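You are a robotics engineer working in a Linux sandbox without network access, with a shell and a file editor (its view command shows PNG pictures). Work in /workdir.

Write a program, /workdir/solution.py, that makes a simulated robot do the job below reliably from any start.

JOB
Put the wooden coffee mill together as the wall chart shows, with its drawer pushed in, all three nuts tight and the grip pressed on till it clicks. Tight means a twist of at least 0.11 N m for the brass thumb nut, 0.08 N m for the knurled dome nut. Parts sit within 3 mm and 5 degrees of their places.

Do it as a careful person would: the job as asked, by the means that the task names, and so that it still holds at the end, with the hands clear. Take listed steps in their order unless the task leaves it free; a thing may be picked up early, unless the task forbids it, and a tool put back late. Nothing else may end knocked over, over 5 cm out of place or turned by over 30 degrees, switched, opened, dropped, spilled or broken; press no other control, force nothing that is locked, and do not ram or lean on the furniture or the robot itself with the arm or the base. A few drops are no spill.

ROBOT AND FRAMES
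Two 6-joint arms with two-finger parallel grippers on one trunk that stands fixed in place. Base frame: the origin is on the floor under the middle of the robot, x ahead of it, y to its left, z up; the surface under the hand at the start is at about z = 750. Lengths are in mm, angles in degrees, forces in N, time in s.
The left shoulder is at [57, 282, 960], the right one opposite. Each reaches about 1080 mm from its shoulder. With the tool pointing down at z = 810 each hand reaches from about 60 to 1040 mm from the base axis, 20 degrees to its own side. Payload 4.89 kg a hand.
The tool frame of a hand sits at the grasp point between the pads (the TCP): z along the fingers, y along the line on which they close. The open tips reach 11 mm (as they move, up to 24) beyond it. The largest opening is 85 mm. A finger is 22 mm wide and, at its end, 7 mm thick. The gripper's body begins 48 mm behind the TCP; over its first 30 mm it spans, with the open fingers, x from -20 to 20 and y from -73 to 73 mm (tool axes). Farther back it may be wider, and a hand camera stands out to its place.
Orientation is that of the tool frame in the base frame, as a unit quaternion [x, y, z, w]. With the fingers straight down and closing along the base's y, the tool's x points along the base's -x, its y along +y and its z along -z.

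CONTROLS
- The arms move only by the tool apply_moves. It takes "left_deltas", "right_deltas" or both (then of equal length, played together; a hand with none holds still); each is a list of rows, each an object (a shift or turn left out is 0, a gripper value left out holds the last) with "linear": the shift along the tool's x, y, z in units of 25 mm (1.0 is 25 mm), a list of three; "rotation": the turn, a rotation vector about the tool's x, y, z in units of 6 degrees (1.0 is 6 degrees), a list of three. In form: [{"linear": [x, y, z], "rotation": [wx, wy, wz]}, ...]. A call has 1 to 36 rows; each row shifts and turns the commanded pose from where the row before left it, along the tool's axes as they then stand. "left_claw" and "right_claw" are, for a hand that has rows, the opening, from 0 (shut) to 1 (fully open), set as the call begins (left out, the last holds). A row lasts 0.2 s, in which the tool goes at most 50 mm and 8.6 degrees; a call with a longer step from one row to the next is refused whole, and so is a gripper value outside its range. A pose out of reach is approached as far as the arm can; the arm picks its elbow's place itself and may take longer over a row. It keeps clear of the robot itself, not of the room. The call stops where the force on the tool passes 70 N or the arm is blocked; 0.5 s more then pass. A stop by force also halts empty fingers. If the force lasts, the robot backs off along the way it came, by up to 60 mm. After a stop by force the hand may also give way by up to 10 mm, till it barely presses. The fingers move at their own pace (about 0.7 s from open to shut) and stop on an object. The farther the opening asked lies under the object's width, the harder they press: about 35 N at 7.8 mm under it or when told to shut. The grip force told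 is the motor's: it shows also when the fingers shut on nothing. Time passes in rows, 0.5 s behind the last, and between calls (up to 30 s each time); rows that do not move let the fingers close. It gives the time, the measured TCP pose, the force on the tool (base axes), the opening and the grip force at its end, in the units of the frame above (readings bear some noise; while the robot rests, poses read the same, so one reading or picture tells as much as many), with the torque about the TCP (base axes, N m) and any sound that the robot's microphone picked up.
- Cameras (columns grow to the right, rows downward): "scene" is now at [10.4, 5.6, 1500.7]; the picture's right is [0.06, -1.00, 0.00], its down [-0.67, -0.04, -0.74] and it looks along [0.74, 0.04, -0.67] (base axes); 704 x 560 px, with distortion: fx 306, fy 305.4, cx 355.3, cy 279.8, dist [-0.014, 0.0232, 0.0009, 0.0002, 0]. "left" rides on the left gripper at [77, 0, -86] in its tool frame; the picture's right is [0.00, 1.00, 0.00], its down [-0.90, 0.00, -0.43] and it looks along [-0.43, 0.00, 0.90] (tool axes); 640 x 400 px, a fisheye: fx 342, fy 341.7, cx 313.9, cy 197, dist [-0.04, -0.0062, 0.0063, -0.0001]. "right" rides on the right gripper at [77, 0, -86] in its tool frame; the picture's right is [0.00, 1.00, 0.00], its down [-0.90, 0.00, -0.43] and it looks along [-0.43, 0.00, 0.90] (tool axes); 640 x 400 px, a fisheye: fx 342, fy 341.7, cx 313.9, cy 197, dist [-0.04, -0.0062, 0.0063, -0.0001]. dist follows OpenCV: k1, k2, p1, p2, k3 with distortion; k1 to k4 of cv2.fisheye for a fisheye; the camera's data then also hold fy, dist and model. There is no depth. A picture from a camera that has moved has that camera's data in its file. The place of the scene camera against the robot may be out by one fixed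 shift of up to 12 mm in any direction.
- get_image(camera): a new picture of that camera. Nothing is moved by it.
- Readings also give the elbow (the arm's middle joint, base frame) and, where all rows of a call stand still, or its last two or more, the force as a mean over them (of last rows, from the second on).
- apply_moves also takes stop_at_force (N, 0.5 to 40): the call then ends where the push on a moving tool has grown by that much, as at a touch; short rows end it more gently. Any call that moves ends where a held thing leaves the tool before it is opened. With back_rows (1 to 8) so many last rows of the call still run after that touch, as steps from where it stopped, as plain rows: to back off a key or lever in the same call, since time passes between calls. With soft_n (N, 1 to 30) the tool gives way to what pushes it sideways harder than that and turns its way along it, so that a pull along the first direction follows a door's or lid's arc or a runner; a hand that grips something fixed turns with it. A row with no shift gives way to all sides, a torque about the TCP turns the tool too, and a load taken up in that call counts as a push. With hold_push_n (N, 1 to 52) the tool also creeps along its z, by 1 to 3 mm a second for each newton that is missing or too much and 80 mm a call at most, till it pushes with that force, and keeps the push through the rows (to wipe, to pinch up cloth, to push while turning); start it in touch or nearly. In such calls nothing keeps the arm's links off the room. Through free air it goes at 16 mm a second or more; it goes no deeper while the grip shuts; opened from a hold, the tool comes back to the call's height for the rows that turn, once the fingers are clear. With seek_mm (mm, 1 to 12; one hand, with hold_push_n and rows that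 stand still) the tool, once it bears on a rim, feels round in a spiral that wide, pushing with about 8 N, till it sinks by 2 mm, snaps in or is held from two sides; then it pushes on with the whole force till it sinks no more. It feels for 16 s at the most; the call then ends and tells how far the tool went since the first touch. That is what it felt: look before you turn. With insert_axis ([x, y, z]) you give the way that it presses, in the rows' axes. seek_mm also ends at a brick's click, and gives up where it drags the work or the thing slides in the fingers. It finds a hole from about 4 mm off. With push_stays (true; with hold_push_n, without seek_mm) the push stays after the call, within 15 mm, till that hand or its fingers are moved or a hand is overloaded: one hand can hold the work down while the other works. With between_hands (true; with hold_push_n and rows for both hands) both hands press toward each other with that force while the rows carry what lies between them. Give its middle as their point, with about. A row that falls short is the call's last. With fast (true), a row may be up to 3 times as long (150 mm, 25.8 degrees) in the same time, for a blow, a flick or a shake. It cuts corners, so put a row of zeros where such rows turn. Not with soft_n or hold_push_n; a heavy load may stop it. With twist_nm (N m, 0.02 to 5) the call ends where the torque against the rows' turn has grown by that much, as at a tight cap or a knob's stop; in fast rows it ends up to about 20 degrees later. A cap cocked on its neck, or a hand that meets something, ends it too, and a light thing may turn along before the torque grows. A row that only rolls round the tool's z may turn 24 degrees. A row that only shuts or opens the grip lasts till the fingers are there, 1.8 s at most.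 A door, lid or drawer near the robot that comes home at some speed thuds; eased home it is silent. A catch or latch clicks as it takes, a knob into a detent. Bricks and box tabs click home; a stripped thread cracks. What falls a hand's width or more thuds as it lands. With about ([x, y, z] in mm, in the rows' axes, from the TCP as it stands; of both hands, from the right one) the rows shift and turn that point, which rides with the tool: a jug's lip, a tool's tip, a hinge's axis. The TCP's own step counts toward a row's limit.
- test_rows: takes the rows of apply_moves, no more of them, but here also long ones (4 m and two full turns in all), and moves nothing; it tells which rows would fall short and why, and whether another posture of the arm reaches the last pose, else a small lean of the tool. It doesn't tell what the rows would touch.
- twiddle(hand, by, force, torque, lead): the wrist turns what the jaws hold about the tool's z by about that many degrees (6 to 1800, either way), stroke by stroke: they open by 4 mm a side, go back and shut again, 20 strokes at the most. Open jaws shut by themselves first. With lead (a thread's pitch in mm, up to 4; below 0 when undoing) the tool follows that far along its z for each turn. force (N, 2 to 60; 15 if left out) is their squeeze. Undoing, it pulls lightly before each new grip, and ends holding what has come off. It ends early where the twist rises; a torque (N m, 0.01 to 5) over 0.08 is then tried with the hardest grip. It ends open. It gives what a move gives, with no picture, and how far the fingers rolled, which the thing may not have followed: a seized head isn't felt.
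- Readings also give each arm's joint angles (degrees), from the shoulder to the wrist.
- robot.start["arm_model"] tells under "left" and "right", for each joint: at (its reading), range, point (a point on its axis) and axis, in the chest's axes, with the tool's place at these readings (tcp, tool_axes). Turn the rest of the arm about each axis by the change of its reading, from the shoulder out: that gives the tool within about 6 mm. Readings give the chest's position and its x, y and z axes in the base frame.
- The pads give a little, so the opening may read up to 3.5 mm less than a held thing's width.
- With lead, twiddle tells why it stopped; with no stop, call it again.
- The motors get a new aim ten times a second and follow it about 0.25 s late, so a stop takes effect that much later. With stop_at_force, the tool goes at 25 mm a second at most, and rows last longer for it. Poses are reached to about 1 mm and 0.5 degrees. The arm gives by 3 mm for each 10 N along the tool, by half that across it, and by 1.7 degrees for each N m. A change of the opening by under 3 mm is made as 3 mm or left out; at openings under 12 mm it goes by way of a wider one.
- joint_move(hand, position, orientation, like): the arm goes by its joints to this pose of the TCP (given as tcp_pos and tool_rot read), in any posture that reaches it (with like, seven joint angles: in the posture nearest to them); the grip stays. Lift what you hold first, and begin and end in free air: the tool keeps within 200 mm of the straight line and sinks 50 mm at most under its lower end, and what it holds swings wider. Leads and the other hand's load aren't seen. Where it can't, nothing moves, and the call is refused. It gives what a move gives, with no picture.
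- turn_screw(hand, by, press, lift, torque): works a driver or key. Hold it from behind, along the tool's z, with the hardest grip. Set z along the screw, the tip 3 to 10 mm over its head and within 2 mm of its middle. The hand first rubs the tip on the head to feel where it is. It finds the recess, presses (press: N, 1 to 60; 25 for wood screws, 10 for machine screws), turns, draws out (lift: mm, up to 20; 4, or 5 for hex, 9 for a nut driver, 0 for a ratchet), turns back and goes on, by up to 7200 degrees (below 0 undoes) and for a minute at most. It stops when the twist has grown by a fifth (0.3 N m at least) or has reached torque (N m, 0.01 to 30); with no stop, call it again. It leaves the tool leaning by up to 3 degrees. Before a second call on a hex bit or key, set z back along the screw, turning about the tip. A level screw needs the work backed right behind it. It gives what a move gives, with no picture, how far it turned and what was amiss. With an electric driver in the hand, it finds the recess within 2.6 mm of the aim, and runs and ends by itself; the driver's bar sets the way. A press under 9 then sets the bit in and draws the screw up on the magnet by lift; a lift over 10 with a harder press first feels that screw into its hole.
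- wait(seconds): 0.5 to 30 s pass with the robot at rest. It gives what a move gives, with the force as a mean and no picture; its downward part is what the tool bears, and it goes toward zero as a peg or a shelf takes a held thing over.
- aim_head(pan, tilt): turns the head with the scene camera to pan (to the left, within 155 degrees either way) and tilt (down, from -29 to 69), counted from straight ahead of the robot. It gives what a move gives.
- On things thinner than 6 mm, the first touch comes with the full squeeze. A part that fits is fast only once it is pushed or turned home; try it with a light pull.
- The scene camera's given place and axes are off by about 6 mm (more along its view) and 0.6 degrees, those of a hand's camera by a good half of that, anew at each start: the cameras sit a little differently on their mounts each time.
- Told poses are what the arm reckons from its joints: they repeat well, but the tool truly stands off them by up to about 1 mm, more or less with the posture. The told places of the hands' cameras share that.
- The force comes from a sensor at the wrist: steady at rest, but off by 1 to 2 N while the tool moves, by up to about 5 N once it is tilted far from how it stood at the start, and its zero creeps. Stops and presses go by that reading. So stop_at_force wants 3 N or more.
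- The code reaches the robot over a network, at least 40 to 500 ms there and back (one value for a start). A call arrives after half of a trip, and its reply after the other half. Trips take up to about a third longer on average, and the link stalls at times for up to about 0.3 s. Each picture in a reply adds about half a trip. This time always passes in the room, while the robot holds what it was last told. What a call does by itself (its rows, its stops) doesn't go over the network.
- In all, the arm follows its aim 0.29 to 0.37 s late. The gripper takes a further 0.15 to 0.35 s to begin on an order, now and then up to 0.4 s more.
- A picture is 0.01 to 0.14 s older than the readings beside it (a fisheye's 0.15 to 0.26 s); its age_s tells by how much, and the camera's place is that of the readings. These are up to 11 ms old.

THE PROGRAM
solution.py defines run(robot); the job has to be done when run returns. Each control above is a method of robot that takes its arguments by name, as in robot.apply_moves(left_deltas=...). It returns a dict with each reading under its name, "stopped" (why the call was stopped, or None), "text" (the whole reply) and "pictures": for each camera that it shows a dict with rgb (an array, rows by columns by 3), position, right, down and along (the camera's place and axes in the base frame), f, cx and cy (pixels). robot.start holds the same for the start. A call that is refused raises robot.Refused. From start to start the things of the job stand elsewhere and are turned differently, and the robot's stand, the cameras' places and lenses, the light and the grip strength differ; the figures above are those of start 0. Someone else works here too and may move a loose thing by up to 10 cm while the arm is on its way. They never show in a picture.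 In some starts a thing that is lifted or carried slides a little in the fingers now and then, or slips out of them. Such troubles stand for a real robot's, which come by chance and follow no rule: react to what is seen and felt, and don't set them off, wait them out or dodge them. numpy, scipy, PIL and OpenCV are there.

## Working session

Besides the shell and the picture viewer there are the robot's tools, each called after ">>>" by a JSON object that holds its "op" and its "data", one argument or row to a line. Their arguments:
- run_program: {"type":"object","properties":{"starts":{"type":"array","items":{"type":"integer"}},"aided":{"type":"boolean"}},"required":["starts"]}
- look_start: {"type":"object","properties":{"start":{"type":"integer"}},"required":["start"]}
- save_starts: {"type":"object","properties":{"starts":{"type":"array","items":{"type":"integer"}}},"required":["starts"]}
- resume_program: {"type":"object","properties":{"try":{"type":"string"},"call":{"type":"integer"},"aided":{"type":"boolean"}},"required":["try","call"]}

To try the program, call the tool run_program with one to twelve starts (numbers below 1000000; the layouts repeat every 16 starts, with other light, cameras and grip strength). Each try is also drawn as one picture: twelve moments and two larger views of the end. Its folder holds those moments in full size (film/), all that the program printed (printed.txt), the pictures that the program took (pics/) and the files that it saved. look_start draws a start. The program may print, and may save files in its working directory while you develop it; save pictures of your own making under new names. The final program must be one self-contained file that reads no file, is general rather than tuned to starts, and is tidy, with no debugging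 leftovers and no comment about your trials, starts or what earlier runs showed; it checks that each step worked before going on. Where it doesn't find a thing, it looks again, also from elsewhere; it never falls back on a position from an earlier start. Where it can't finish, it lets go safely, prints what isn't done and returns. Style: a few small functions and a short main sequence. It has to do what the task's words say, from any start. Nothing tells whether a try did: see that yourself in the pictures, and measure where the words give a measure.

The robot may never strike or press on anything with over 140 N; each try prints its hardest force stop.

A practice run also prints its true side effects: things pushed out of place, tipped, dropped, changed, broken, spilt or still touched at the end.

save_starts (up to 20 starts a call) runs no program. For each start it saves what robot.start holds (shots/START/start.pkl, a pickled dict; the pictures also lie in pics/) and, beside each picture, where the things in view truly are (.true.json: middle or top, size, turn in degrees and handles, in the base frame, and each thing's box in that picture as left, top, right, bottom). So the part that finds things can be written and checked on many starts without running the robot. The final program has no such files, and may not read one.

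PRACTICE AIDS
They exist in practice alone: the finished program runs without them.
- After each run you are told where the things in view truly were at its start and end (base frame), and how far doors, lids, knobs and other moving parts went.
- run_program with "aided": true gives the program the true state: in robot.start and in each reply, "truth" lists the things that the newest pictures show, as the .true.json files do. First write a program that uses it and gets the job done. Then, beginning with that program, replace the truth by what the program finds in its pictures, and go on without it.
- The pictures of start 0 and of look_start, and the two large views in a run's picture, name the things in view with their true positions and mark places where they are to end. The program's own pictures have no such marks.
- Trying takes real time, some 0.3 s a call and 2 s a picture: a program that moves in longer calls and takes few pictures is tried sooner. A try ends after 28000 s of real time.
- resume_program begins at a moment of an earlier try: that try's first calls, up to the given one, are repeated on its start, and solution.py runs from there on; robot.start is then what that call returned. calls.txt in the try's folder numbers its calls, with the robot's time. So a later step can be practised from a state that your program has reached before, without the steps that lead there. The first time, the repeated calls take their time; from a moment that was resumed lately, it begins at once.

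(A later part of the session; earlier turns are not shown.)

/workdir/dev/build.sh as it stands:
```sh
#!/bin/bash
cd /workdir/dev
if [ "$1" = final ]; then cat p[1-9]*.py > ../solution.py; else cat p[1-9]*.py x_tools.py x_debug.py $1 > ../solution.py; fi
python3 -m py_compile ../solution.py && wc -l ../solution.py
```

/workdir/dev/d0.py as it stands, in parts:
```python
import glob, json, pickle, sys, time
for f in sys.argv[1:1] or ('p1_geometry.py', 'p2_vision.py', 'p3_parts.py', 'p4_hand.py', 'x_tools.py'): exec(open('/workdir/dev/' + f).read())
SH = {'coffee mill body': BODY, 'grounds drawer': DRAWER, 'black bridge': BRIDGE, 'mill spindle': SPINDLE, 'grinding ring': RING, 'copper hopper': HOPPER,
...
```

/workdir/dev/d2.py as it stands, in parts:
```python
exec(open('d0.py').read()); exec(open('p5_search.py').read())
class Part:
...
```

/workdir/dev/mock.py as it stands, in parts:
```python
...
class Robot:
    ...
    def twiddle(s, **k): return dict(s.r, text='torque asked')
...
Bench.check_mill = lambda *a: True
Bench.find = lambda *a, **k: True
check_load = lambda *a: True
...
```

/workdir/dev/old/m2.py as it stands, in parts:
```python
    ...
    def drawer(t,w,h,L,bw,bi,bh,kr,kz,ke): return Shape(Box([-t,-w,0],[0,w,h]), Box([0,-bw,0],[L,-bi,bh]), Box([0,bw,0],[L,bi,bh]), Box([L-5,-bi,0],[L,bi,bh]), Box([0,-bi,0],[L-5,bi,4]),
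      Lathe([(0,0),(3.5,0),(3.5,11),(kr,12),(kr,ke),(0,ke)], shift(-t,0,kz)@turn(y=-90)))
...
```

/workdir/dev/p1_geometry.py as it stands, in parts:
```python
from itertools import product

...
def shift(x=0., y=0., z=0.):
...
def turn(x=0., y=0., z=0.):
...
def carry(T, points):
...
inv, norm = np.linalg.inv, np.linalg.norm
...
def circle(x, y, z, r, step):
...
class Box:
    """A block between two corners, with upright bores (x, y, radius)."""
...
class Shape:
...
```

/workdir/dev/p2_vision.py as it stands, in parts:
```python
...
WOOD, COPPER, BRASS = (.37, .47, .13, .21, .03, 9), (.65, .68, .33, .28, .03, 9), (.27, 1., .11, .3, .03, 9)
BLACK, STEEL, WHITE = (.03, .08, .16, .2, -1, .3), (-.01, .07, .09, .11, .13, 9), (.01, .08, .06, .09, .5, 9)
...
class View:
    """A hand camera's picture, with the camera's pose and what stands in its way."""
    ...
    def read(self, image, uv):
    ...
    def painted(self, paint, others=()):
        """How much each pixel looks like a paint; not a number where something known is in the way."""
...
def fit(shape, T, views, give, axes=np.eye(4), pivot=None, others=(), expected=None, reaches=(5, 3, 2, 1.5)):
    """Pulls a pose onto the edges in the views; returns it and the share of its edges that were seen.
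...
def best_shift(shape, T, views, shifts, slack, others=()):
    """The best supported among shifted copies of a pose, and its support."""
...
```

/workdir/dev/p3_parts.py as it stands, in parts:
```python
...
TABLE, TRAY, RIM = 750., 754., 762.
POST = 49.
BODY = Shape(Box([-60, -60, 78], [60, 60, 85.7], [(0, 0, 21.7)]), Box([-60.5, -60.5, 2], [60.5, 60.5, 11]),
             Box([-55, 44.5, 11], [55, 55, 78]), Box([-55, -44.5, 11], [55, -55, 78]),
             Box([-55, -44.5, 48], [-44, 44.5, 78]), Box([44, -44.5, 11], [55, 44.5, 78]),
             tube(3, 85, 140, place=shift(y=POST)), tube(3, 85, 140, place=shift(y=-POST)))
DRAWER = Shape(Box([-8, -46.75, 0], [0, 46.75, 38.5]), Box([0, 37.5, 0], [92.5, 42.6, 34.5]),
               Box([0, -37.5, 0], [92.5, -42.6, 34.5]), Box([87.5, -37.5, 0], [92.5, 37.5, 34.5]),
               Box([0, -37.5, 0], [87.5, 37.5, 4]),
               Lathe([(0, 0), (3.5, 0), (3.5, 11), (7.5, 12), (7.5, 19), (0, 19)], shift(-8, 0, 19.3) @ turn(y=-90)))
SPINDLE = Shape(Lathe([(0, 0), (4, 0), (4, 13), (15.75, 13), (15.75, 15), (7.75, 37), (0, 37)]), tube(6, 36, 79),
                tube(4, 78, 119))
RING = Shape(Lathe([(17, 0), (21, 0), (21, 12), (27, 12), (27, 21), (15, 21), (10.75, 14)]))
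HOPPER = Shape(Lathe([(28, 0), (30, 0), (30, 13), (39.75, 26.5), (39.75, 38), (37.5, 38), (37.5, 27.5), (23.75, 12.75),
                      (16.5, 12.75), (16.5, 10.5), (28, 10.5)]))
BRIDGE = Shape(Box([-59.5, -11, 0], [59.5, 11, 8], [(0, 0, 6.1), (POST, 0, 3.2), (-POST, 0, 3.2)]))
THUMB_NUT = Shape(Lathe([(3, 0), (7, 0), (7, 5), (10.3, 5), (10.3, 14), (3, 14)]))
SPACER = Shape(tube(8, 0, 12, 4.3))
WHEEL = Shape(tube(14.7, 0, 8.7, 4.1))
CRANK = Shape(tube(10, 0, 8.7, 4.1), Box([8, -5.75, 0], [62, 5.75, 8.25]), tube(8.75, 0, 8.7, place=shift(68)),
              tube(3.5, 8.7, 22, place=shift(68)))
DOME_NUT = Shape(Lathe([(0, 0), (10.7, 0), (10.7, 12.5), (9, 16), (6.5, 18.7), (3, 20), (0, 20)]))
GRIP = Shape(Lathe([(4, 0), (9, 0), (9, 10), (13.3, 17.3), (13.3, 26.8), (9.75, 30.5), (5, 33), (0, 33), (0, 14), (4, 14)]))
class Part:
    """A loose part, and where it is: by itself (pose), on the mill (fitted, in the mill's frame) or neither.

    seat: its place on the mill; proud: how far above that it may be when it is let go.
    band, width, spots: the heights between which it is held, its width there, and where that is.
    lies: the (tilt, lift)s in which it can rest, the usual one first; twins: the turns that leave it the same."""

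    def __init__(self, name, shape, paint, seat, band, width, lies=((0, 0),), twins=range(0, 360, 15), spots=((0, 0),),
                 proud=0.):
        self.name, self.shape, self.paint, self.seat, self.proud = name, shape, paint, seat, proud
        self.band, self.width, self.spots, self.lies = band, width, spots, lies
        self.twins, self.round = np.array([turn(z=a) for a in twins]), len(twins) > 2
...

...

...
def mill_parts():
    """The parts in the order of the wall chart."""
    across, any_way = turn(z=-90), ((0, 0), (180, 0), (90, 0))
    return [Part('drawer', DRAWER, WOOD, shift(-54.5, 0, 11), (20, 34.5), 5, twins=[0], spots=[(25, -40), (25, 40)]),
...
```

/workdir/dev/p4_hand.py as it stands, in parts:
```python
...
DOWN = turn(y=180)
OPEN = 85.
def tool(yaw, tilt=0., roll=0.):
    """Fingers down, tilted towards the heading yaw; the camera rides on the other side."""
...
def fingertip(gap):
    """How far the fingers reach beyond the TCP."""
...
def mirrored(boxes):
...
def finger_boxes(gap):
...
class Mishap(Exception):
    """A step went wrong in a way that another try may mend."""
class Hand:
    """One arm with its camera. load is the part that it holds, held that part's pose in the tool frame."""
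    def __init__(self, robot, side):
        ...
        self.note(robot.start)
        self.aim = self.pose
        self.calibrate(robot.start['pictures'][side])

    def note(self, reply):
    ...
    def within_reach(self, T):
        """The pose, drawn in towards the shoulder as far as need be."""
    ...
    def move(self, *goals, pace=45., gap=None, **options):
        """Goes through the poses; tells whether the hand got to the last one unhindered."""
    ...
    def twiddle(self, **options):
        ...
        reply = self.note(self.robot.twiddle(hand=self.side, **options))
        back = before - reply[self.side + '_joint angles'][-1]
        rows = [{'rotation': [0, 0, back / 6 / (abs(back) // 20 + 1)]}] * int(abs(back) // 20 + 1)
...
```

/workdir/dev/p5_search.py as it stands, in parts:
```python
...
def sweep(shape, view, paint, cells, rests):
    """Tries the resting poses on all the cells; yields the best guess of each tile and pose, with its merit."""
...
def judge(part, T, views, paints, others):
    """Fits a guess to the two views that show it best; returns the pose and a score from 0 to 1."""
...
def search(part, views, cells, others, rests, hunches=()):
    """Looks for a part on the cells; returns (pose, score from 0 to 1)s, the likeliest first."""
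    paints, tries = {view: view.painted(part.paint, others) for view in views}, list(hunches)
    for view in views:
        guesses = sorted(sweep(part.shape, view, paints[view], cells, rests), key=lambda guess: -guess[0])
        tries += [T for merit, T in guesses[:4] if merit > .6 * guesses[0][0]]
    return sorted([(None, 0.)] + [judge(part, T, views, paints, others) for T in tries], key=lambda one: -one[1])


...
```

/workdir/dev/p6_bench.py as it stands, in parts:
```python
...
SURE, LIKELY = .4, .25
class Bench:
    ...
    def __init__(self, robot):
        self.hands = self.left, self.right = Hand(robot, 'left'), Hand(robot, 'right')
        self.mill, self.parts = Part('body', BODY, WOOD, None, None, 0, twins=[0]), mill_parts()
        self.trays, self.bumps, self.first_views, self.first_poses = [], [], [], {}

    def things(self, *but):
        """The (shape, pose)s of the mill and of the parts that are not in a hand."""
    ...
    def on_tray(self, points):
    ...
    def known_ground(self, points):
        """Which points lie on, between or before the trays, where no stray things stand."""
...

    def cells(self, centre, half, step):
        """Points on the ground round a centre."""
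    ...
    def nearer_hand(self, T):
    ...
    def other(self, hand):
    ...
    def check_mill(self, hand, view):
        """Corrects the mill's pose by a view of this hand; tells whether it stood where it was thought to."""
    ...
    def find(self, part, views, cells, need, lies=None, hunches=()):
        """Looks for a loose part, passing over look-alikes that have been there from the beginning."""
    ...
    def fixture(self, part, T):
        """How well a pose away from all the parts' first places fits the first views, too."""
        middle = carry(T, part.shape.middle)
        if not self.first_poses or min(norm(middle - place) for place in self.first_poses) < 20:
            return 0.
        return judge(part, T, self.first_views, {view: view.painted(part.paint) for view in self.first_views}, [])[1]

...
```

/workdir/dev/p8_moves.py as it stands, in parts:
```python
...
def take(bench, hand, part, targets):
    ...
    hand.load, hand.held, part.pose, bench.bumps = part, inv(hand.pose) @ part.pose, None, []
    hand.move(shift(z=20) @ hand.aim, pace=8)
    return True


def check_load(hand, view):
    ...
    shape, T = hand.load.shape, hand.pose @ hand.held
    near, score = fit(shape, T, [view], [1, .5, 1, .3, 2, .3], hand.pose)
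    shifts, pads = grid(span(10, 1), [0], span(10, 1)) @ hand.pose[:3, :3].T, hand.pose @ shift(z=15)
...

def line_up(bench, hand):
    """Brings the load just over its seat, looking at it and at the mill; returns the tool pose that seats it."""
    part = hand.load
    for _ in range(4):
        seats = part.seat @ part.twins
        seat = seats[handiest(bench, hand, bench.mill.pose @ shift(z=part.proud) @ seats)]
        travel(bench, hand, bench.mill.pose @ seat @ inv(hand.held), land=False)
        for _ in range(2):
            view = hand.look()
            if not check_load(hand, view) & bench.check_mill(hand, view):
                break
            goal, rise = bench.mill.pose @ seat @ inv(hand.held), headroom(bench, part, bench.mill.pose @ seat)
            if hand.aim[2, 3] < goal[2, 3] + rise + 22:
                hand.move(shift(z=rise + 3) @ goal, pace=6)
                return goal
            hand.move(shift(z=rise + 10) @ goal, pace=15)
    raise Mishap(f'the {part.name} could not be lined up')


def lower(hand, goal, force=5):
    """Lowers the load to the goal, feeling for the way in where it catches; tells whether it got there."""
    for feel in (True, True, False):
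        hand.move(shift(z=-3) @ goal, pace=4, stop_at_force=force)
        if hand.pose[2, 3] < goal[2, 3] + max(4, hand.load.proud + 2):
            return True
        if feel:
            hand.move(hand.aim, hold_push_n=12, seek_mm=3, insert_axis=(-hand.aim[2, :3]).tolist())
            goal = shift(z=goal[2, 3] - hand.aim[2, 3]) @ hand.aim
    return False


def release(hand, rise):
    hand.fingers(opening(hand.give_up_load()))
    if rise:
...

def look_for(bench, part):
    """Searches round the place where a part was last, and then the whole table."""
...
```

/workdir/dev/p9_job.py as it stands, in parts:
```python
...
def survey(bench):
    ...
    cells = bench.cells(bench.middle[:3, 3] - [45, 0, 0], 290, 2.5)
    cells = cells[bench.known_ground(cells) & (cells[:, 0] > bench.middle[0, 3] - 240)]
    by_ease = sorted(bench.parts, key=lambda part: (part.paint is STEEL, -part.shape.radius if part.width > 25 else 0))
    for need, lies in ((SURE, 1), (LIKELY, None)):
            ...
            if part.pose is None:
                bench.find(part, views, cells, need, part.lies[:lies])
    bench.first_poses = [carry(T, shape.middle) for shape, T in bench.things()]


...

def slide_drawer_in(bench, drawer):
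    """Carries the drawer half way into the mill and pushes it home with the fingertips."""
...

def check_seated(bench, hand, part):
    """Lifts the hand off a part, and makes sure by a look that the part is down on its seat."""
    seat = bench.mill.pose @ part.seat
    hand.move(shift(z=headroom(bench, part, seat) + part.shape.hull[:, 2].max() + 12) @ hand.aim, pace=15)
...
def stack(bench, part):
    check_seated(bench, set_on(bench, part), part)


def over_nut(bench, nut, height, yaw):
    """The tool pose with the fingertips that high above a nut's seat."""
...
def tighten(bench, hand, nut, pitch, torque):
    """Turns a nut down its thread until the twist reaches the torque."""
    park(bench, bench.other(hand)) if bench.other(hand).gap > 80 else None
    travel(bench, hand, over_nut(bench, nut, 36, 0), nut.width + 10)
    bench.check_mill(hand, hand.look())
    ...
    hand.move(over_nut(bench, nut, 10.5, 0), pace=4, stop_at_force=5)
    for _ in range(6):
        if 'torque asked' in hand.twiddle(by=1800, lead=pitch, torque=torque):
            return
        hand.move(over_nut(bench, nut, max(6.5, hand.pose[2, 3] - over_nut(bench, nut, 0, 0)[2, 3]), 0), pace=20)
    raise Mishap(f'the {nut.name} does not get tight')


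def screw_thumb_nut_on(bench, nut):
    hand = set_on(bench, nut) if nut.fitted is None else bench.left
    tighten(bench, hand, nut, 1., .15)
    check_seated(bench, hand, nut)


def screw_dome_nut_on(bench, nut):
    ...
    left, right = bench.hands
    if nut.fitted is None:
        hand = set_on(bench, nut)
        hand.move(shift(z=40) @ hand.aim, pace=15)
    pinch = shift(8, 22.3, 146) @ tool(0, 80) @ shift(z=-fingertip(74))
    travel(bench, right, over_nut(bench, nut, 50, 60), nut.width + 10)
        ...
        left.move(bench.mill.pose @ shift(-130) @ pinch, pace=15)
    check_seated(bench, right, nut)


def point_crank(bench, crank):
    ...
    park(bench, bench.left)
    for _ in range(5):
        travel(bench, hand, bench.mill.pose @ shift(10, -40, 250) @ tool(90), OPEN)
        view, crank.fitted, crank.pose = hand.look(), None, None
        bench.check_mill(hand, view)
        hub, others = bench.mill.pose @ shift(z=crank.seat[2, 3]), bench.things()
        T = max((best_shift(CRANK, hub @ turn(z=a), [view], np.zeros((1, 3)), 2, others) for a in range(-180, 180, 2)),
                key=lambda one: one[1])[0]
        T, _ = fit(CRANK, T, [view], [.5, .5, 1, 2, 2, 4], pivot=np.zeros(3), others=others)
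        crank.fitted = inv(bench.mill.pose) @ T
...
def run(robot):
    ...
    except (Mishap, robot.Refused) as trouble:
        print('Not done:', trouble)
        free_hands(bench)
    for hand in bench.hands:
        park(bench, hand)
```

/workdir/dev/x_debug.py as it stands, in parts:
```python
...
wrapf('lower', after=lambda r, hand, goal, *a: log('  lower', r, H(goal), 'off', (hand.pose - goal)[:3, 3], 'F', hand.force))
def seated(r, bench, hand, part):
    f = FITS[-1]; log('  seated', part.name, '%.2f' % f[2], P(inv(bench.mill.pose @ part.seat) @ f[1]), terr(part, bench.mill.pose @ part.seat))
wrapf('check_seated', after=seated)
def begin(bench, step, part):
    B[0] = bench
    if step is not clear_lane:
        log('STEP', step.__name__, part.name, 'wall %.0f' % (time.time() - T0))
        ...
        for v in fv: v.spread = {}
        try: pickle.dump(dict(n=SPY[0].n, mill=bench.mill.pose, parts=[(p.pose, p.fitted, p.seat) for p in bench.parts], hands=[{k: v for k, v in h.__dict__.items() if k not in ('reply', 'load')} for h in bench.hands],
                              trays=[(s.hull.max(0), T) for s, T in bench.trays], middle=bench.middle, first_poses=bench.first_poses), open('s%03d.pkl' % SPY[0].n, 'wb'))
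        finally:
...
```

View /tmp/a.png

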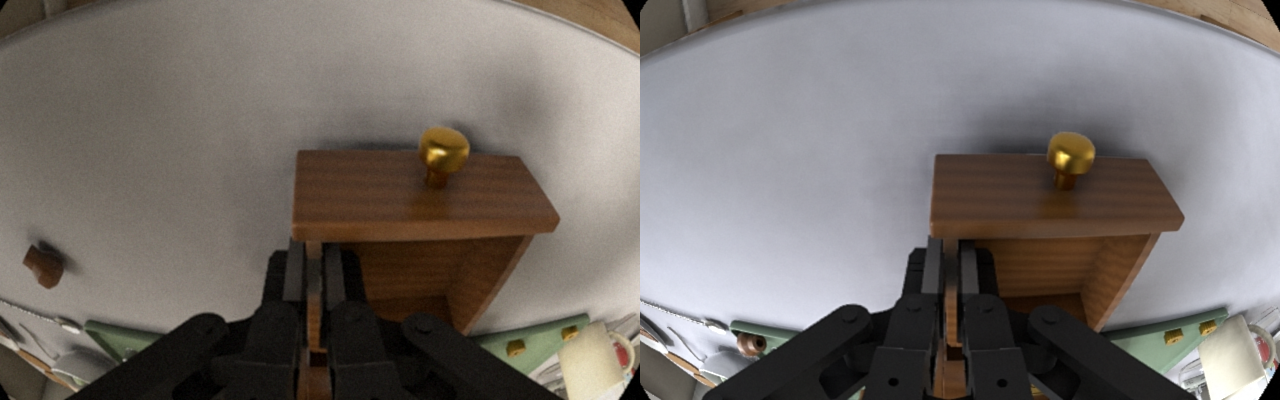

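```bash
cd /workdir/dev; mkdir -p old/v1; cp p*.py x_debug.py old/v1/; python3 - <<'EOF'
import re
def sub(f, a, b, n=1):
    s = open(f).read(); assert s.count(a) >= 1, (f, a); open(f, 'w').write(s.replace(a, b) if n == 0 else s.replace(a, b, n))
sub('p1_geometry.py', 'from itertools import product', 'from contextlib import suppress\nfrom itertools import product')
# parts
sub('p3_parts.py', """    seat: its place on the mill; proud: how far above that it may be when it is let go.
""", """    seat: its place on the mill; snug, proud: how far above that its close fit begins, and it may be let go.
""")
sub('p3_parts.py', """    def __init__(self, name, shape, paint, seat, band, width, lies=((0, 0),), twins=range(0, 360, 15), spots=((0, 0),),
                 proud=0.):
        self.name, self.shape, self.paint, self.seat, self.proud = name, shape, paint, seat, proud
""", """    def __init__(self, name, shape, paint, seat=None, snug=0, band=None, width=0, lies=((0, 0),), twins=range(0, 360, 15),
                 spots=((0, 0),), proud=0.):
        self.name, self.shape, self.paint, self.seat, self.snug, self.proud = name, shape, paint, seat, snug, proud
""")
s = open('p3_parts.py').read()
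s = s[:s.index("    across, any_way = ")] + '''    any_way = (0, 0), (180, 0), (90, 0)
    return [Part('drawer', DRAWER, WOOD, shift(-54.5, 0, 11), 0, (20, 34.5), 5, twins=[0], spots=[(25, -40), (25, 40)]),
            Part('spindle', SPINDLE, STEEL, shift(z=54), 13, (58, 79), 12, ((0, 0), (96.5, 0))),
            Part('grinding ring', RING, STEEL, shift(z=74), 12, (12, 21), 54, any_way[:2], proud=2.5),
            Part('hopper', HOPPER, COPPER, shift(z=86), 10, (26.5, 38), 79.5, ((0, 0), (180, 0), (70, 0))),
            Part('bridge', BRIDGE, BLACK, shift(z=124) @ turn(z=-90), 17, (0, 8), 22, ((0, 7), (0, 0)), [0, 180]),
            Part('left thumb nut', THUMB_NUT, BRASS, shift(0, POST, 132), 8, (5, 14), 20.6, any_way, proud=5.5),
            Part('right thumb nut', THUMB_NUT, BRASS, shift(0, -POST, 132), 8, (5, 14), 20.6, any_way, proud=5.5),
            Part('spacer', SPACER, WHITE, shift(z=134), 39, (0, 12), 16, ((0, 0), (90, 0))),
            Part('setting wheel', WHEEL, STEEL, shift(z=146), 27, (0, 8.7), 29.4),
            Part('crank', CRANK, BLACK, shift(z=155) @ turn(z=-15), 18, (0, 8.25), 11.5, twins=[0], spots=[(24, 0), (36, 0)]),
            Part('dome nut', DOME_NUT, STEEL, shift(z=164), 10, (0, 12.5), 21.4, ((0, 0), (90, 0)), proud=8.7),
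            Part('grip', GRIP, WOOD, None, 14, (17.3, 26.8), 26.6, ((90, 0), (76, 0), (0, 0), (180, 0)), proud=8.)]
'''
open('p3_parts.py', 'w').write(s)
# hand
sub('p4_hand.py', "back = before - reply[self.side + '_joint angles'][-1]", "back = (reply[self.side + '_joint angles'][-1] - before) * self.outward")
sub('p4_hand.py', "        self.aim = self.pose\n        self.calibrate", "        self.aim = self.home = self.pose\n        self.calibrate")
# search
sub('p5_search.py', '''    paints, tries = {view: view.painted(part.paint, others) for view in views}, list(hunches)
    for view in views:
        guesses = sorted(sweep(part.shape, view, paints[view], cells, rests), key=lambda guess: -guess[0])
        tries += [T for merit, T in guesses[:4] if merit > .6 * guesses[0][0]]
    return sorted([(None, 0.)] + [judge(part, T, views, paints, others) for T in tries], key=lambda one: -one[1])
''', '''    paints, tries = {view: view.painted(part.paint, others) for view in views}, [(T, 1.15) for T in hunches]
    for view in views:
        guesses = sorted(sweep(part.shape, view, paints[view], cells, rests), key=lambda guess: -guess[0])
        tries += [(T, 1) for merit, T in guesses[:4] if merit > .6 * guesses[0][0]]
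    found = [(T, score * trust) for guess, trust in tries for T, score in [judge(part, guess, views, paints, others)]]
    return sorted(found + [(None, 0.)], key=lambda one: -one[1])
''')
# bench
sub('p6_bench.py', "Part('body', BODY, WOOD, None, None, 0, twins=[0])", "Part('body', BODY, WOOD, twins=[0])")
sub('p6_bench.py', "self.trays, self.bumps, self.first_views, self.first_poses = [], [], [], {}", "self.trays, self.bumps, self.first_views, self.middle = [], [], [], None")
sub('p6_bench.py', '''    def cells(self, centre''', '''    def laid_out(self, points):
        """Which points lie where the parts are laid out: on the trays, or on the table before the mill."""
        ahead = points[:, 0] - self.middle[0, 3]
        return self.on_tray(points) | self.known_ground(points) & (ahead < -65) & (ahead > -240) & (abs(points[:, 1] - self.middle[1, 3]) < 290)

    def cells(self, centre''')
sub('p6_bench.py', '''        """How well a pose away from all the parts' first places fits the first views, too."""
        middle = carry(T, part.shape.middle)
        if not self.first_poses or min(norm(middle - place) for place in self.first_poses) < 20:
            return 0.
''', '''        """How well a pose away from where the parts were laid out fits the first views, too."""
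        if self.laid_out(carry(T, [part.shape.middle]))[0]:
            return 0.
''')
# moves
sub('p8_moves.py', "[1, .5, 1, .3, 2, .3], hand.pose)", "[1, .5, 1, .3, 1, .3], hand.pose)")
s = open('p8_moves.py').read()
a, b = s.index('def line_up('), s.index('def release(')
s = s[:a] + '''def line_up(bench, hand):
    """Brings the load just over its seat in steps, looking at it and at the mill; returns the tool pose that seats it."""
    part = hand.load
    for _ in range(4):
        seats = part.seat @ part.twins
        seat = seats[handiest(bench, hand, bench.mill.pose @ shift(z=part.proud) @ seats)]
        travel(bench, hand, bench.mill.pose @ seat @ inv(hand.held), land=False)
        for height in (headroom(bench, part, bench.mill.pose @ seat) + 10, part.snug + 6, part.snug + 2.5):
            view = hand.look()
            if not check_load(hand, view) & bench.check_mill(hand, view):
                break
            goal = bench.mill.pose @ seat @ inv(hand.held)
            if not hand.move(shift(z=height) @ goal, pace=4, stop_at_force=6):
                break
        else:
            return goal
    raise Mishap(f'the {part.name} could not be lined up')


def lower(hand, goal, force):
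    """Lowers the load to the goal; where it catches, it is tried all round and at last felt in. Tells whether it is down."""
    above, down = hand.aim, goal[2, 3] + max(4, hand.load.proud + 2)
    for x, y in [(0, 0), *circle(0, 0, 0, 1.2, 1)[::2, :2], (0, 0)]:
        if not np.allclose(hand.aim, shift(x, y) @ above):
            hand.move(shift(z=above[2, 3] - hand.aim[2, 3]) @ hand.aim, shift(x, y) @ above, pace=5)
        hand.move(shift(x, y, -3) @ goal, pace=1.5, stop_at_force=force)
        if hand.pose[2, 3] < down:
            return True
    hand.move(hand.aim, hold_push_n=12, seek_mm=3, insert_axis=(-hand.aim[2, :3]).tolist())
    return hand.pose[2, 3] < down and check_load(hand, hand.look())


''' + s[b:]
a = s.index('def look_for(')
s = s[:a] + '''def over_seat(bench, hand, part):
    """Looks for a part on or above its seat; returns its pose there and the share of its edges that were seen."""
    view, part.pose, part.fitted = hand.look(), None, part.seat
    bench.check_mill(hand, view)
    seat, others, part.fitted = bench.mill.pose @ part.seat, bench.things(part), None
    T, _ = best_shift(part.shape, seat, [view], np.outer(np.arange(part.snug + 4), Z), 1, others)
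    return fit(part.shape, T, [view], [1, 1, 2, 3, 3, 0 if part.round else 5], others=others)


def look_for(bench, part):
    """Searches round the place where a part was last, and then the whole table."""
    views = []
    if part.pose is not None:
        last, hand = part.pose[:3, 3], bench.nearer_hand(part.pose)
        park(bench, bench.other(hand))
        if part.snug and part.seat is not None and norm((bench.mill.pose @ part.seat)[:2, 3] - last[:2]) < 15:
            travel(bench, hand, bench.mill.pose @ shift(*part.seat[:3, 3] + [0, 0, 70]) @ tool(0), OPEN, land=False)
            T, score = over_seat(bench, hand, part)
            if score > SURE:
                part.pose = T
                return
        for x in (-60, -150):
            travel(bench, hand, hand.within_reach(shift(last[0] + x, last[1], TABLE + 180) @ tool(0)), OPEN, land=False)
            views.append(hand.look())
            if bench.find(part, views, bench.cells(last, 130, 2.5), SURE):
                return
    if not bench.find(part, views + tour(bench, 220), bench.cells(bench.middle[:3, 3] - [80, 0, 0], 340, 2.5), LIKELY):
        raise Mishap(f'the {part.name} is nowhere to be seen')
'''
open('p8_moves.py', 'w').write(s)
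# job
sub('p9_job.py', "    cells = cells[bench.known_ground(cells) & (cells[:, 0] > bench.middle[0, 3] - 240)]\n", "")
sub('p9_job.py', "bench.find(part, views, cells, need, part.lies[:lies])\n    bench.first_poses = [carry(T, shape.middle) for shape, T in bench.things()]\n", "bench.find(part, views, cells[bench.laid_out(cells)], need, part.lies[:lies])\n")
s = open('p9_job.py').read()
a, b = s.index('def slide_drawer_in('), s.index('def over_nut(')
s = s[:a] + '''def look_at_front(bench, hand):
    park(bench, bench.other(hand))
    travel(bench, hand, bench.mill.pose @ shift(-140, 0, 130) @ tool(0, 20))
    view = hand.look()
    bench.check_mill(hand, view)
    return view


def drawer_gap(bench, hand, drawer):
    """How far the drawer stands out of the mill."""
    view = look_at_front(bench, hand)
    home, others = bench.mill.pose @ drawer.seat, [(BODY, bench.mill.pose)]
    T, _ = best_shift(DRAWER, home, [view], np.outer(np.arange(-120, 2), home[:3, 0]), 1, others)
    T, score = fit(DRAWER, T, [view], [3, 1, 1, 0, 2, 2], others=others)
    if score < LIKELY:
        drawer.pose, drawer.fitted = T, None
        raise Mishap('the drawer is not in the mill')
    drawer.fitted = inv(bench.mill.pose) @ T
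    return (drawer.seat - drawer.fitted)[0, 3]


def carry_drawer_in(bench, drawer):
    """Carries the drawer half way into the mill, which the hand hides meanwhile; returns the hand."""
    before, halfway = shift(-160, 0, 11.4), shift(-96, 0, 11.4)
    look_at_front(bench, bench.nearer_hand(drawer.pose))
    hand = fetch(bench, drawer, [bench.mill.pose @ shift(-10) @ halfway])
    travel(bench, hand, bench.mill.pose @ before @ inv(hand.held))
    check_load(hand, hand.look())
    for y, z in ((0, 0), (0, -1.2), (0, 1.2), (2, 0), (-2, 0)):
        way = bench.mill.pose @ shift(0, y, z)
        hand.move(way @ before @ inv(hand.held), pace=5)
        hand.move(way @ halfway @ inv(hand.held), pace=2, stop_at_force=3.5)
        if (inv(way) @ hand.pose @ hand.held)[0, 3] > -110:
            release(hand, 0)
            hand.move(shift(-25, 0, 50) @ hand.aim, pace=15)
            return hand
    hand.move(way @ before @ inv(hand.held), pace=8)
    raise Mishap('the drawer caught on the mill')


def slide_drawer_in(bench, drawer):
    """Puts the drawer into the mill, if it is not there yet, and pushes it home with the fingertips."""
    hand = carry_drawer_in(bench, drawer) if drawer.fitted is None else bench.left
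    for _ in range(3):
        gap = drawer_gap(bench, hand, drawer)
        if gap < 1.8:
            return
        inward = bench.mill.pose[:3, 0]
        push = bench.mill.pose @ shift(-90.5, 0, 27) @ tool(0, 30) @ shift(z=-fingertip(0))
        back = shift(*-(gap + 12) * inward) @ push
        hand.move(shift(z=50) @ back, gap=0)
        hand.move(back, pace=12)
        hand.move(shift(*4 * inward) @ push, pace=3, stop_at_force=4)
        hand.move(shift(-15, 0, 30) @ hand.aim, pace=15, gap=OPEN)
    raise Mishap('the drawer does not go home')


def set_on(bench, part, force=4):
    """Fetches a part and sets it on its seat; returns the hand, open round it."""
    hand = fetch(bench, part, bench.mill.pose @ shift(z=part.proud) @ part.seat @ part.twins)
    for _ in range(3):
        if lower(hand, line_up(bench, hand), force):
            release(hand, 0)
            return hand
        hand.move(shift(z=15) @ hand.aim, pace=5)
    raise Mishap(f'the {part.name} does not go on')


def check_seated(bench, hand, part, slack):
    """Lifts the hand off a part, and makes sure by a look that no more than the slack is left under the part."""
    hand.move(shift(z=headroom(bench, part, bench.mill.pose @ part.seat) + part.shape.hull[:, 2].max() + 12) @ hand.aim, pace=15)
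    T, score = over_seat(bench, hand, part)
    if score < .15 or (carry(inv(bench.mill.pose @ part.seat) @ T, part.shape.hull) - part.shape.hull)[:, 2].max() > slack:
        part.pose = T
        raise Mishap(f'the {part.name} is not on its seat')
    part.fitted = part.seat


def stack(bench, part):
    if part.fitted is None:
        check_seated(bench, set_on(bench, part), part, part.proud + 6)


''' + s[b:]
open('p9_job.py', 'w').write(s)
sub('p9_job.py', "    park(bench, bench.other(hand)) if bench.other(hand).gap > 80 else None\n", "")
sub('p9_job.py', '''    hand = set_on(bench, nut) if nut.fitted is None else bench.left
    tighten(bench, hand, nut, 1., .15)
    check_seated(bench, hand, nut)
''', '''    stack(bench, nut)
    hand = bench.nearer_hand(bench.mill.pose @ nut.seat)
    park(bench, bench.other(hand))
    tighten(bench, hand, nut, 1., .15)
    check_seated(bench, hand, nut, 3.5)
''')
sub('p9_job.py', '''    if nut.fitted is None:
        hand = set_on(bench, nut)
        hand.move(shift(z=40) @ hand.aim, pace=15)
    pinch''', '''    stack(bench, nut)
    park(bench, left)
    pinch''')
sub('p9_job.py', "    check_seated(bench, right, nut)\n", "    check_seated(bench, right, nut, 4.5)\n")
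sub('p9_job.py', '''        print('Not done:', trouble)
        free_hands(bench)
    for hand in bench.hands:
        park(bench, hand)
''', '''        print('Not done:', trouble)
    with suppress(Mishap, robot.Refused):
        free_hands(bench)
        for hand in bench.hands:
            travel(bench, hand, hand.home, OPEN)
''')
sub('x_debug.py', ", first_poses=bench.first_poses", "")
sub('x_debug.py', "def seated(r, bench, hand, part):", "def seated(r, bench, hand, part, *a):")
EOF
grep -n "fitted" p9_job.py p8_moves.py | cut -c1-170; grep -n "circle(0, 0, 0, 1.2" p8_moves.py; python3 -c "
exec(open('/workdir/dev/p1_geometry.py').read()); print(circle(0,0,0,1.2,1)[::2,:2])"
```

```text
p9_job.py:85:        drawer.pose, drawer.fitted = T, None
p9_job.py:87:    drawer.fitted = inv(bench.mill.pose) @ T
p9_job.py:88:    return (drawer.seat - drawer.fitted)[0, 3]
p9_job.py:112:    hand = carry_drawer_in(bench, drawer) if drawer.fitted is None else bench.left
p9_job.py:145:    part.fitted = part.seat
p9_job.py:149:    if part.fitted is None:
p9_job.py:207:        view, crank.fitted, crank.pose = hand.look(), None, None
p9_job.py:213:        crank.fitted = inv(bench.mill.pose) @ T
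p9_job.py:214:        grip.seat, off = crank.fitted @ shift(68, 0, 8.7), wrap(-90 - heading(crank.fitted[:3, 0]))
p9_job.py:228:    if grip.fitted is None:
p9_job.py:241:    grip.fitted = grip.seat
p9_job.py:259:            if part is not bench.mill and part.fitted is None and (tries or part.pose is None):
p8_moves.py:168:    view, part.pose, part.fitted = hand.look(), None, part.seat
p8_moves.py:170:    seat, others, part.fitted = bench.mill.pose @ part.seat, bench.things(part), None
102:    for x, y in [(0, 0), *circle(0, 0, 0, 1.2, 1)[::2, :2], (0, 0)]:
[[ 1.2         0.        ]
 [ 0.37082039  1.14126782]
 [-0.97082039  0.7053423 ]
 [-0.97082039 -0.7053423 ]
 [ 0.37082039 -1.14126782]]
```

```bash
cd /workdir/dev; python3 - <<'EOF'
def sub(f, a, b):
    s = open(f).read(); assert s.count(a) == 1, (f, a, s.count(a)); open(f, 'w').write(s.replace(a, b))
sub('p8_moves.py', '''    view, part.pose, part.fitted = hand.look(), None, part.seat
    bench.check_mill(hand, view)
    seat, others, part.fitted = bench.mill.pose @ part.seat, bench.things(part), None
''', '''    view = hand.look()
    bench.check_mill(hand, view)
    seat, others = bench.mill.pose @ part.seat, bench.things(part)
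''')
sub('p8_moves.py', '''    hand.move(shift(z=20) @ hand.aim, pace=8)
    return True
''', '''    if not hand.move(shift(z=20) @ hand.aim, pace=5, stop_at_force=7):
        release(hand, 0)
        raise Mishap(f'the {part.name} is stuck')
    return True
''')
sub('p9_job.py', '''def check_seated(bench, hand, part, slack):
    """Lifts the hand off a part, and makes sure by a look that no more than the slack is left under the part."""
''', '''def check_seated(bench, hand, part):
    """Lifts the hand off a part and makes sure by a look that it is on; returns how far it stands above its seat."""
''')
sub('p9_job.py', '''    if score < .15 or (carry(inv(bench.mill.pose @ part.seat) @ T, part.shape.hull) - part.shape.hull)[:, 2].max() > slack:
        part.pose = T
        raise Mishap(f'the {part.name} is not on its seat')
    part.fitted = part.seat
''', '''    height = (carry(inv(bench.mill.pose @ part.seat) @ T, part.shape.hull) - part.shape.hull)[:, 2].max()
    if score < .15 or height > part.proud + 6:
        part.pose, part.fitted = T, None
        raise Mishap(f'the {part.name} is not on its seat')
    part.fitted = part.seat
    return height
''')
sub('p9_job.py', "check_seated(bench, set_on(bench, part), part, part.proud + 6)", "check_seated(bench, set_on(bench, part), part)")
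sub('p9_job.py', "    check_seated(bench, hand, nut, 3.5)\n", "")
sub('p9_job.py', "    check_seated(bench, right, nut, 4.5)\n", "")
sub('p9_job.py', '''    for _ in range(6):
        if 'torque asked' in hand.twiddle(by=1800, lead=pitch, torque=torque):
            return
        hand.move(over_nut(bench, nut, max(6.5, hand.pose[2, 3] - over_nut(bench, nut, 0, 0)[2, 3]), 0), pace=20)
    raise Mishap(f'the {nut.name} does not get tight')
''', '''    for _ in range(5):
        tight = 'torque asked' in hand.twiddle(by=1800, lead=pitch, torque=torque)
        if tight:
            break
        hand.move(over_nut(bench, nut, max(6.5, hand.pose[2, 3] - over_nut(bench, nut, 0, 0)[2, 3]), 0), pace=20)
    if check_seated(bench, hand, nut) > 4 or not tight:
        raise Mishap(f'the {nut.name} does not go down tight')
''')
sub('x_debug.py', "'%.2f' % f[2], P(inv(bench.mill.pose @ part.seat) @ f[1])", "'%.2f h %.1f' % (f[2], r), P(inv(bench.mill.pose @ part.seat) @ f[1])")
EOF
cat > x_resume.py <<'EOF'
# ---- resume from a pickled step: build.sh x_resume.py after setting RESUME in /workdir/dev/resume.txt ("run call")
import glob, json
RUN, N = open('/workdir/dev/resume.txt').read().split()[:2]
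STATE = pickle.load(open('/workdir/runs/%s/s%03d.pkl' % (RUN, int(N)), 'rb'))
def _campose(p):
    T = shift(*p['position']); T[:3, :3] = Rotation.from_matrix(np.column_stack([p[k] for k in ('right', 'down', 'along')])).as_matrix(); return T
def _hand_init(s, robot, side):
    s.__dict__.update(STATE['hands'][side == 'right']); s.robot, s.load, s.reply = robot, None, robot.start
    s.__dict__.setdefault('home', shift(560, 250 * s.outward, 1080) @ DOWN); s.note(robot.start)
Hand.__init__ = _hand_init
def survey(bench):
    SPY[0].n = int(N); bench.mill.pose, bench.middle = STATE['mill'], STATE['middle']
    for p, (pose, fitted, seat) in zip(bench.parts, STATE['parts']): p.pose, p.fitted, p.seat = pose, fitted, seat
    for (x, y, z), T in STATE['trays']:
        rims = [Box([s * (x - 3.5), -y, 0], [s * x, y, RIM - TABLE]) for s in (-1, 1)] + [Box([-x, s * (y - 3.5), 0], [x, s * y, RIM - TABLE]) for s in (-1, 1)]
        bench.trays.append((Shape(Box([-x, -y, 0], [x, y, TRAY - TABLE]), *rims), T))
    for side, k, pose in STATE['views']:
        f = sorted(glob.glob('/workdir/runs/%s/pics/*_[lr]*.png' % STATE['run']))[k]; p = json.load(open(f[:-4] + '.json')); p['rgb'] = cv2.imread(f)[..., ::-1].copy()
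        h = bench.hands[side == 'right']; bench.first_views.append(View(p, pose, h.white, [(mirrored(finger_boxes(85)), pose @ inv(h.mount))]))
    COUNT[0] = 0
_persist = persist
def persist(bench, step, part):
    if COUNT[0] < STATE['count']: COUNT[0] += 1
    else: _persist(bench, step, part)
EOF
python3 - <<'EOF'
def sub(f, a, b):
    s = open(f).read(); assert s.count(a) == 1, (f, a, s.count(a)); open(f, 'w').write(s.replace(a, b))
f = '/workdir/dev/x_debug.py'
sub(f, "def begin(bench, step, part):\n    B[0] = bench\n", """COUNT, LOOKS, HOME = [0], [], [os.path.basename(os.getcwd()), None]
wrapf('look', after=lambda v, hand: LOOKS.append((v.pose, hand.side)), owner=Hand)
def begin(bench, step, part):
    B[0] = bench; COUNT[0] += 1
    if 'STATE' in globals(): HOME[:] = STATE['run'], STATE['views']
    elif HOME[1] is None: HOME[1] = [(side, k + 2, pose) for k, (pose, side) in enumerate(LOOKS) if any(v.pose is pose for v in bench.first_views)]
""")
sub(f, "dict(n=SPY[0].n, ", "dict(n=SPY[0].n, count=COUNT[0] - 1, run=HOME[0], views=HOME[1], ")
sub('/workdir/dev/mock.py', "Bench.find = lambda", "over_seat = lambda b, h, p: (b.mill.pose @ p.seat, 1)\nBench.find = lambda")
EOF
./build.sh; cd /tmp; time python3 /workdir/dev/mock.py 3 12 2>&1 | tail -20
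```

```text
1364 ../solution.py
START 3 mill [790.  70.] -> [681.   69.6]
   aside 90 [ 597. -171.  808.] y40 t45 [-193. -241.]
   grinding ring    right cost 9.8 [ 893. -167.  788.] y45 t25 tips [-0.2  0.2 15.8] rel [ 109. -231.]
   grip             right cost 9.8 [ 611. -160.  783.] y40 t-30 tips [ 0.8 -0.  14.7] rel [-200. -247.]
The coffee mill is put together.
   sim 452 cpu 16
START 12 mill [845.  75.] -> [730.4  68.9]
   aside 90 [ 650. -171.  811.] y40 t0 [-195. -246.]
   grinding ring    right cost 9.8 [ 943. -167.  788.] y45 t25 tips [-0.2  0.2 15.8] rel [ 104. -236.]
   spacer           right cost 20.2 [ 767. -185.  787.] y45 t-0 tips [ 0.  -0.   8.8] rel [ -78. -260.]
The coffee mill is put together.
   sim 452 cpu 15
real	0m30.811s
user	0m30.884s
sys	0m0.205s
```

>>> {"op": "run_program", "data": {
  "starts": [44,40,35,38],
  "aided": true
}}

```text
start 44: the program ran to its end; ended at 1239 s after 445 calls; force stops 0; side effects: none; picture: runs/020_start44/film.png
truly, at the start (base frame, mm): coffee mill body middle [845.0, 75.0, 820.0], turned -92.0 degrees; grounds drawer middle [869.0, 281.0, 773.0], turned -90.0 degrees; black bridge middle [844.0, 187.0, 765.0], turned 0.0 degrees; mill spindle middle [877.0, -165.0, 813.0], turned -90.0 degrees; grinding ring middle [949.0, -161.0, 764.0], turned -90.0 degrees; copper hopper middle [937.0, -63.0, 773.0], turned -90.0 degrees; white spacer middle [767.0, -185.0, 760.0], turned 63.0 degrees; setting wheel middle [820.0, -74.0, 758.0], turned 81.0 degrees; mill crank middle [864.0, -73.0, 765.0], turned -90.0 degrees; brass thumb nut middle [774.0, 309.0, 761.0], turned -90.0 degrees; brass thumb nut middle [774.0, 257.0, 761.0], turned -90.0 degrees; knurled dome nut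 middle [815.0, -159.0, 764.0], turned -90.0 degrees; wooden crank grip middle [710.0, -2.0, 763.0], turned -140.0 degrees; bar spoon middle [775.0, -360.0, 754.0], turned 88.0 degrees; mug middle [820.0, 395.0, 797.0], turned 110.0 degrees; blue ice cream ball middle [863.0, -270.0, 779.0], turned -10.0 degrees
truly, at the end (base frame, mm): coffee mill body middle [739.0, 71.0, 820.0], turned -90.0 degrees; grounds drawer middle [717.0, 71.0, 781.0], turned -90.0 degrees; black bridge middle [739.0, 72.0, 878.0], turned -90.0 degrees; mill spindle middle [739.0, 72.0, 863.0], turned -166.0 degrees; grinding ring middle [739.0, 71.0, 834.0], turned -60.0 degrees; copper hopper middle [740.0, 72.0, 855.0], turned -60.0 degrees; white spacer middle [739.0, 72.0, 890.0], turned 2.0 degrees; setting wheel middle [739.0, 72.0, 900.0], turned 39.0 degrees; mill crank middle [739.0, 38.0, 915.0], turned -90.0 degrees; brass thumb nut middle [739.0, 22.0, 889.0], turned -109.0 degrees; brass thumb nut middle [739.0, 120.0, 889.0], turned 152.0 degrees; knurled dome nut middle [739.0, 71.0, 924.0], turned 173.0 degrees; wooden crank grip middle [739.0, 2.0, 927.0], turned 119.0 degrees; bar spoon middle [775.0, -360.0, 754.0], turned 88.0 degrees; mug middle [824.0, 395.0, 797.0], turned 112.0 degrees; blue ice cream ball middle [863.0, -270.0, 779.0], turned -10.0 degrees
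Mishap: the crank is not where it was
The coffee mill is put together.

start 40: the program ran to its end; ended at 842 s after 343 calls; force stops 0; side effects: none; picture: runs/020_start40/film.png
truly, at the start (base frame, mm): coffee mill body middle [854.0, 16.0, 820.0], turned -85.0 degrees; grounds drawer middle [869.0, 231.0, 773.0], turned -90.0 degrees; black bridge middle [844.0, 137.0, 765.0], turned 0.0 degrees; mill spindle middle [877.0, -215.0, 813.0], turned -90.0 degrees; grinding ring middle [949.0, -211.0, 764.0], turned -90.0 degrees; copper hopper middle [937.0, -113.0, 773.0], turned -90.0 degrees; white spacer middle [821.0, -149.0, 760.0], turned -90.0 degrees; setting wheel middle [815.0, -95.0, 758.0], turned -90.0 degrees; mill crank middle [864.0, -123.0, 765.0], turned -90.0 degrees; brass thumb nut middle [774.0, 259.0, 761.0], turned -90.0 degrees; brass thumb nut middle [742.0, 132.0, 757.0], turned 61.0 degrees; knurled dome nut middle [815.0, -209.0, 764.0], turned -90.0 degrees; wooden crank grip middle [777.0, -192.0, 767.0], turned 108.0 degrees; mug middle [820.0, 345.0, 797.0], turned 110.0 degrees; tall glass middle [840.0, 450.0, 825.0], turned -90.0 degrees; paper straw middle [823.0, 531.0, 858.0], turned -84.0 degrees
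truly, at the end (base frame, mm): coffee mill body middle [733.0, 19.0, 820.0], turned -89.0 degrees; grounds drawer middle [711.0, 19.0, 781.0], turned -89.0 degrees; black bridge middle [733.0, 19.0, 878.0], turned -89.0 degrees; mill spindle middle [733.0, 19.0, 863.0], turned -89.0 degrees; grinding ring middle [733.0, 19.0, 834.0], turned -59.0 degrees; copper hopper middle [732.0, 20.0, 855.0], turned -29.0 degrees; white spacer middle [733.0, 20.0, 890.0], turned -88.0 degrees; setting wheel middle [815.0, -95.0, 758.0], turned -90.0 degrees; mill crank middle [864.0, -123.0, 765.0], turned -90.0 degrees; brass thumb nut middle [732.0, 68.0, 889.0], turned -144.0 degrees; brass thumb nut middle [734.0, -30.0, 890.0], turned -124.0 degrees; knurled dome nut middle [815.0, -209.0, 764.0], turned -90.0 degrees; wooden crank grip middle [777.0, -192.0, 767.0], turned 108.0 degrees; mug middle [820.0, 345.0, 797.0], turned 110.0 degrees; tall glass middle [840.0, 450.0, 825.0], turned -90.0 degrees; paper straw middle [823.0, 531.0, 858.0], turned -84.0 degrees
Mishap: the spacer is not on its seat
Mishap: the spacer is not where it was
Mishap: the spacer is not where it was
Mishap: the spacer is not where it was
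Mishap: the spacer is not where it was
Mishap: the spacer is not where it was
Not done: giving up on the spacer

start 35: the program ran to its end; ended at 1481 s after 494 calls; force stops 0; side effects: none; picture: runs/020_start35/film.png
truly, at the start (base frame, mm): coffee mill body middle [790.0, 70.0, 820.0], turned -90.0 degrees; grounds drawer middle [819.0, 281.0, 773.0], turned -90.0 degrees; black bridge middle [794.0, 187.0, 765.0], turned 0.0 degrees; mill spindle middle [827.0, -165.0, 813.0], turned -90.0 degrees; grinding ring middle [899.0, -161.0, 764.0], turned -90.0 degrees; copper hopper middle [887.0, -63.0, 773.0], turned -90.0 degrees; white spacer middle [771.0, -99.0, 760.0], turned -90.0 degrees; setting wheel middle [765.0, -45.0, 758.0], turned -90.0 degrees; mill crank middle [814.0, -73.0, 765.0], turned -90.0 degrees; brass thumb nut middle [724.0, 309.0, 761.0], turned -90.0 degrees; brass thumb nut middle [731.0, 233.0, 761.0], turned 140.0 degrees; knurled dome nut middle [765.0, -159.0, 764.0], turned -90.0 degrees; wooden crank grip middle [674.0, 38.0, 763.0], turned 68.0 degrees; mug middle [770.0, 395.0, 797.0], turned 110.0 degrees; left mill tray middle [794.0, 247.0, 756.0], turned -90.0 degrees; bar spoon middle [725.0, -360.0, 754.0], turned 88.0 degrees
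truly, at the end (base frame, mm): coffee mill body middle [686.0, 69.0, 820.0], turned -91.0 degrees; grounds drawer middle [665.0, 70.0, 781.0], turned -91.0 degrees; black bridge middle [686.0, 70.0, 879.0], turned 89.0 degrees; mill spindle middle [686.0, 69.0, 863.0], turned 161.0 degrees; grinding ring middle [687.0, 69.0, 834.0], turned -62.0 degrees; copper hopper middle [687.0, 69.0, 856.0], turned -76.0 degrees; white spacer middle [686.0, 69.0, 890.0], turned -169.0 degrees; setting wheel middle [686.0, 69.0, 900.0], turned 165.0 degrees; mill crank middle [686.0, 35.0, 915.0], turned -90.0 degrees; brass thumb nut middle [685.0, 20.0, 891.0], turned -21.0 degrees; brass thumb nut middle [688.0, 118.0, 889.0], turned -25.0 degrees; knurled dome nut middle [686.0, 69.0, 924.0], turned 131.0 degrees; wooden crank grip middle [686.0, 0.0, 927.0], turned -136.0 degrees; mug middle [770.0, 395.0, 797.0], turned 110.0 degrees; left mill tray middle [794.0, 247.0, 756.0], turned -90.0 degrees; bar spoon middle [725.0, -360.0, 754.0], turned 88.0 degrees
Mishap: the dome nut does not go down tight
Mishap: the dome nut does not go down tight
Mishap: the dome nut does not go down tight
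The coffee mill is put together.

start 38: the program ran to its end; ended at 1195 s after 458 calls; force stops 0; side effects: none; picture: runs/020_start38/film.png
truly, at the start (base frame, mm): coffee mill body middle [790.0, -80.0, 820.0], turned -90.0 degrees; grounds drawer middle [819.0, 131.0, 773.0], turned -90.0 degrees; black bridge middle [794.0, 37.0, 765.0], turned 0.0 degrees; mill spindle middle [829.0, -306.0, 813.0], turned -91.0 degrees; grinding ring middle [901.0, -303.0, 764.0], turned -91.0 degrees; copper hopper middle [890.0, -205.0, 773.0], turned -91.0 degrees; white spacer middle [694.0, -190.0, 756.0], turned 92.0 degrees; setting wheel middle [771.0, -253.0, 758.0], turned -157.0 degrees; mill crank middle [817.0, -213.0, 765.0], turned -91.0 degrees; brass thumb nut middle [724.0, 159.0, 761.0], turned -90.0 degrees; brass thumb nut middle [724.0, 107.0, 761.0], turned -90.0 degrees; knurled dome nut middle [767.0, -300.0, 764.0], turned -91.0 degrees; wooden crank grip middle [727.0, -264.0, 767.0], turned 116.0 degrees; mug middle [770.0, 245.0, 797.0], turned 110.0 degrees; left mill tray middle [794.0, 97.0, 756.0], turned -90.0 degrees; bar spoon middle [725.0, -510.0, 754.0], turned 88.0 degrees
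truly, at the end (base frame, mm): coffee mill body middle [692.0, -77.0, 820.0], turned -90.0 degrees; grounds drawer middle [669.0, -76.0, 781.0], turned -90.0 degrees; black bridge middle [692.0, -76.0, 878.0], turned -90.0 degrees; mill spindle middle [692.0, -76.0, 863.0], turned 178.0 degrees; grinding ring middle [692.0, -76.0, 834.0], turned -62.0 degrees; copper hopper middle [693.0, -76.0, 855.0], turned -60.0 degrees; white spacer middle [692.0, -77.0, 890.0], turned 65.0 degrees; setting wheel middle [692.0, -76.0, 900.0], turned 133.0 degrees; mill crank middle [694.0, -111.0, 915.0], turned -87.0 degrees; brass thumb nut middle [692.0, -28.0, 889.0], turned -143.0 degrees; brass thumb nut middle [692.0, -126.0, 889.0], turned -51.0 degrees; knurled dome nut middle [692.0, -77.0, 924.0], turned 143.0 degrees; wooden crank grip middle [696.0, -146.0, 927.0], turned 167.0 degrees; mug middle [770.0, 245.0, 797.0], turned 110.0 degrees; left mill tray middle [794.0, 97.0, 756.0], turned -90.0 degrees; bar spoon middle [725.0, -510.0, 754.0], turned 88.0 degrees
Mishap: the drawer does not go home
The coffee mill is put together.
```

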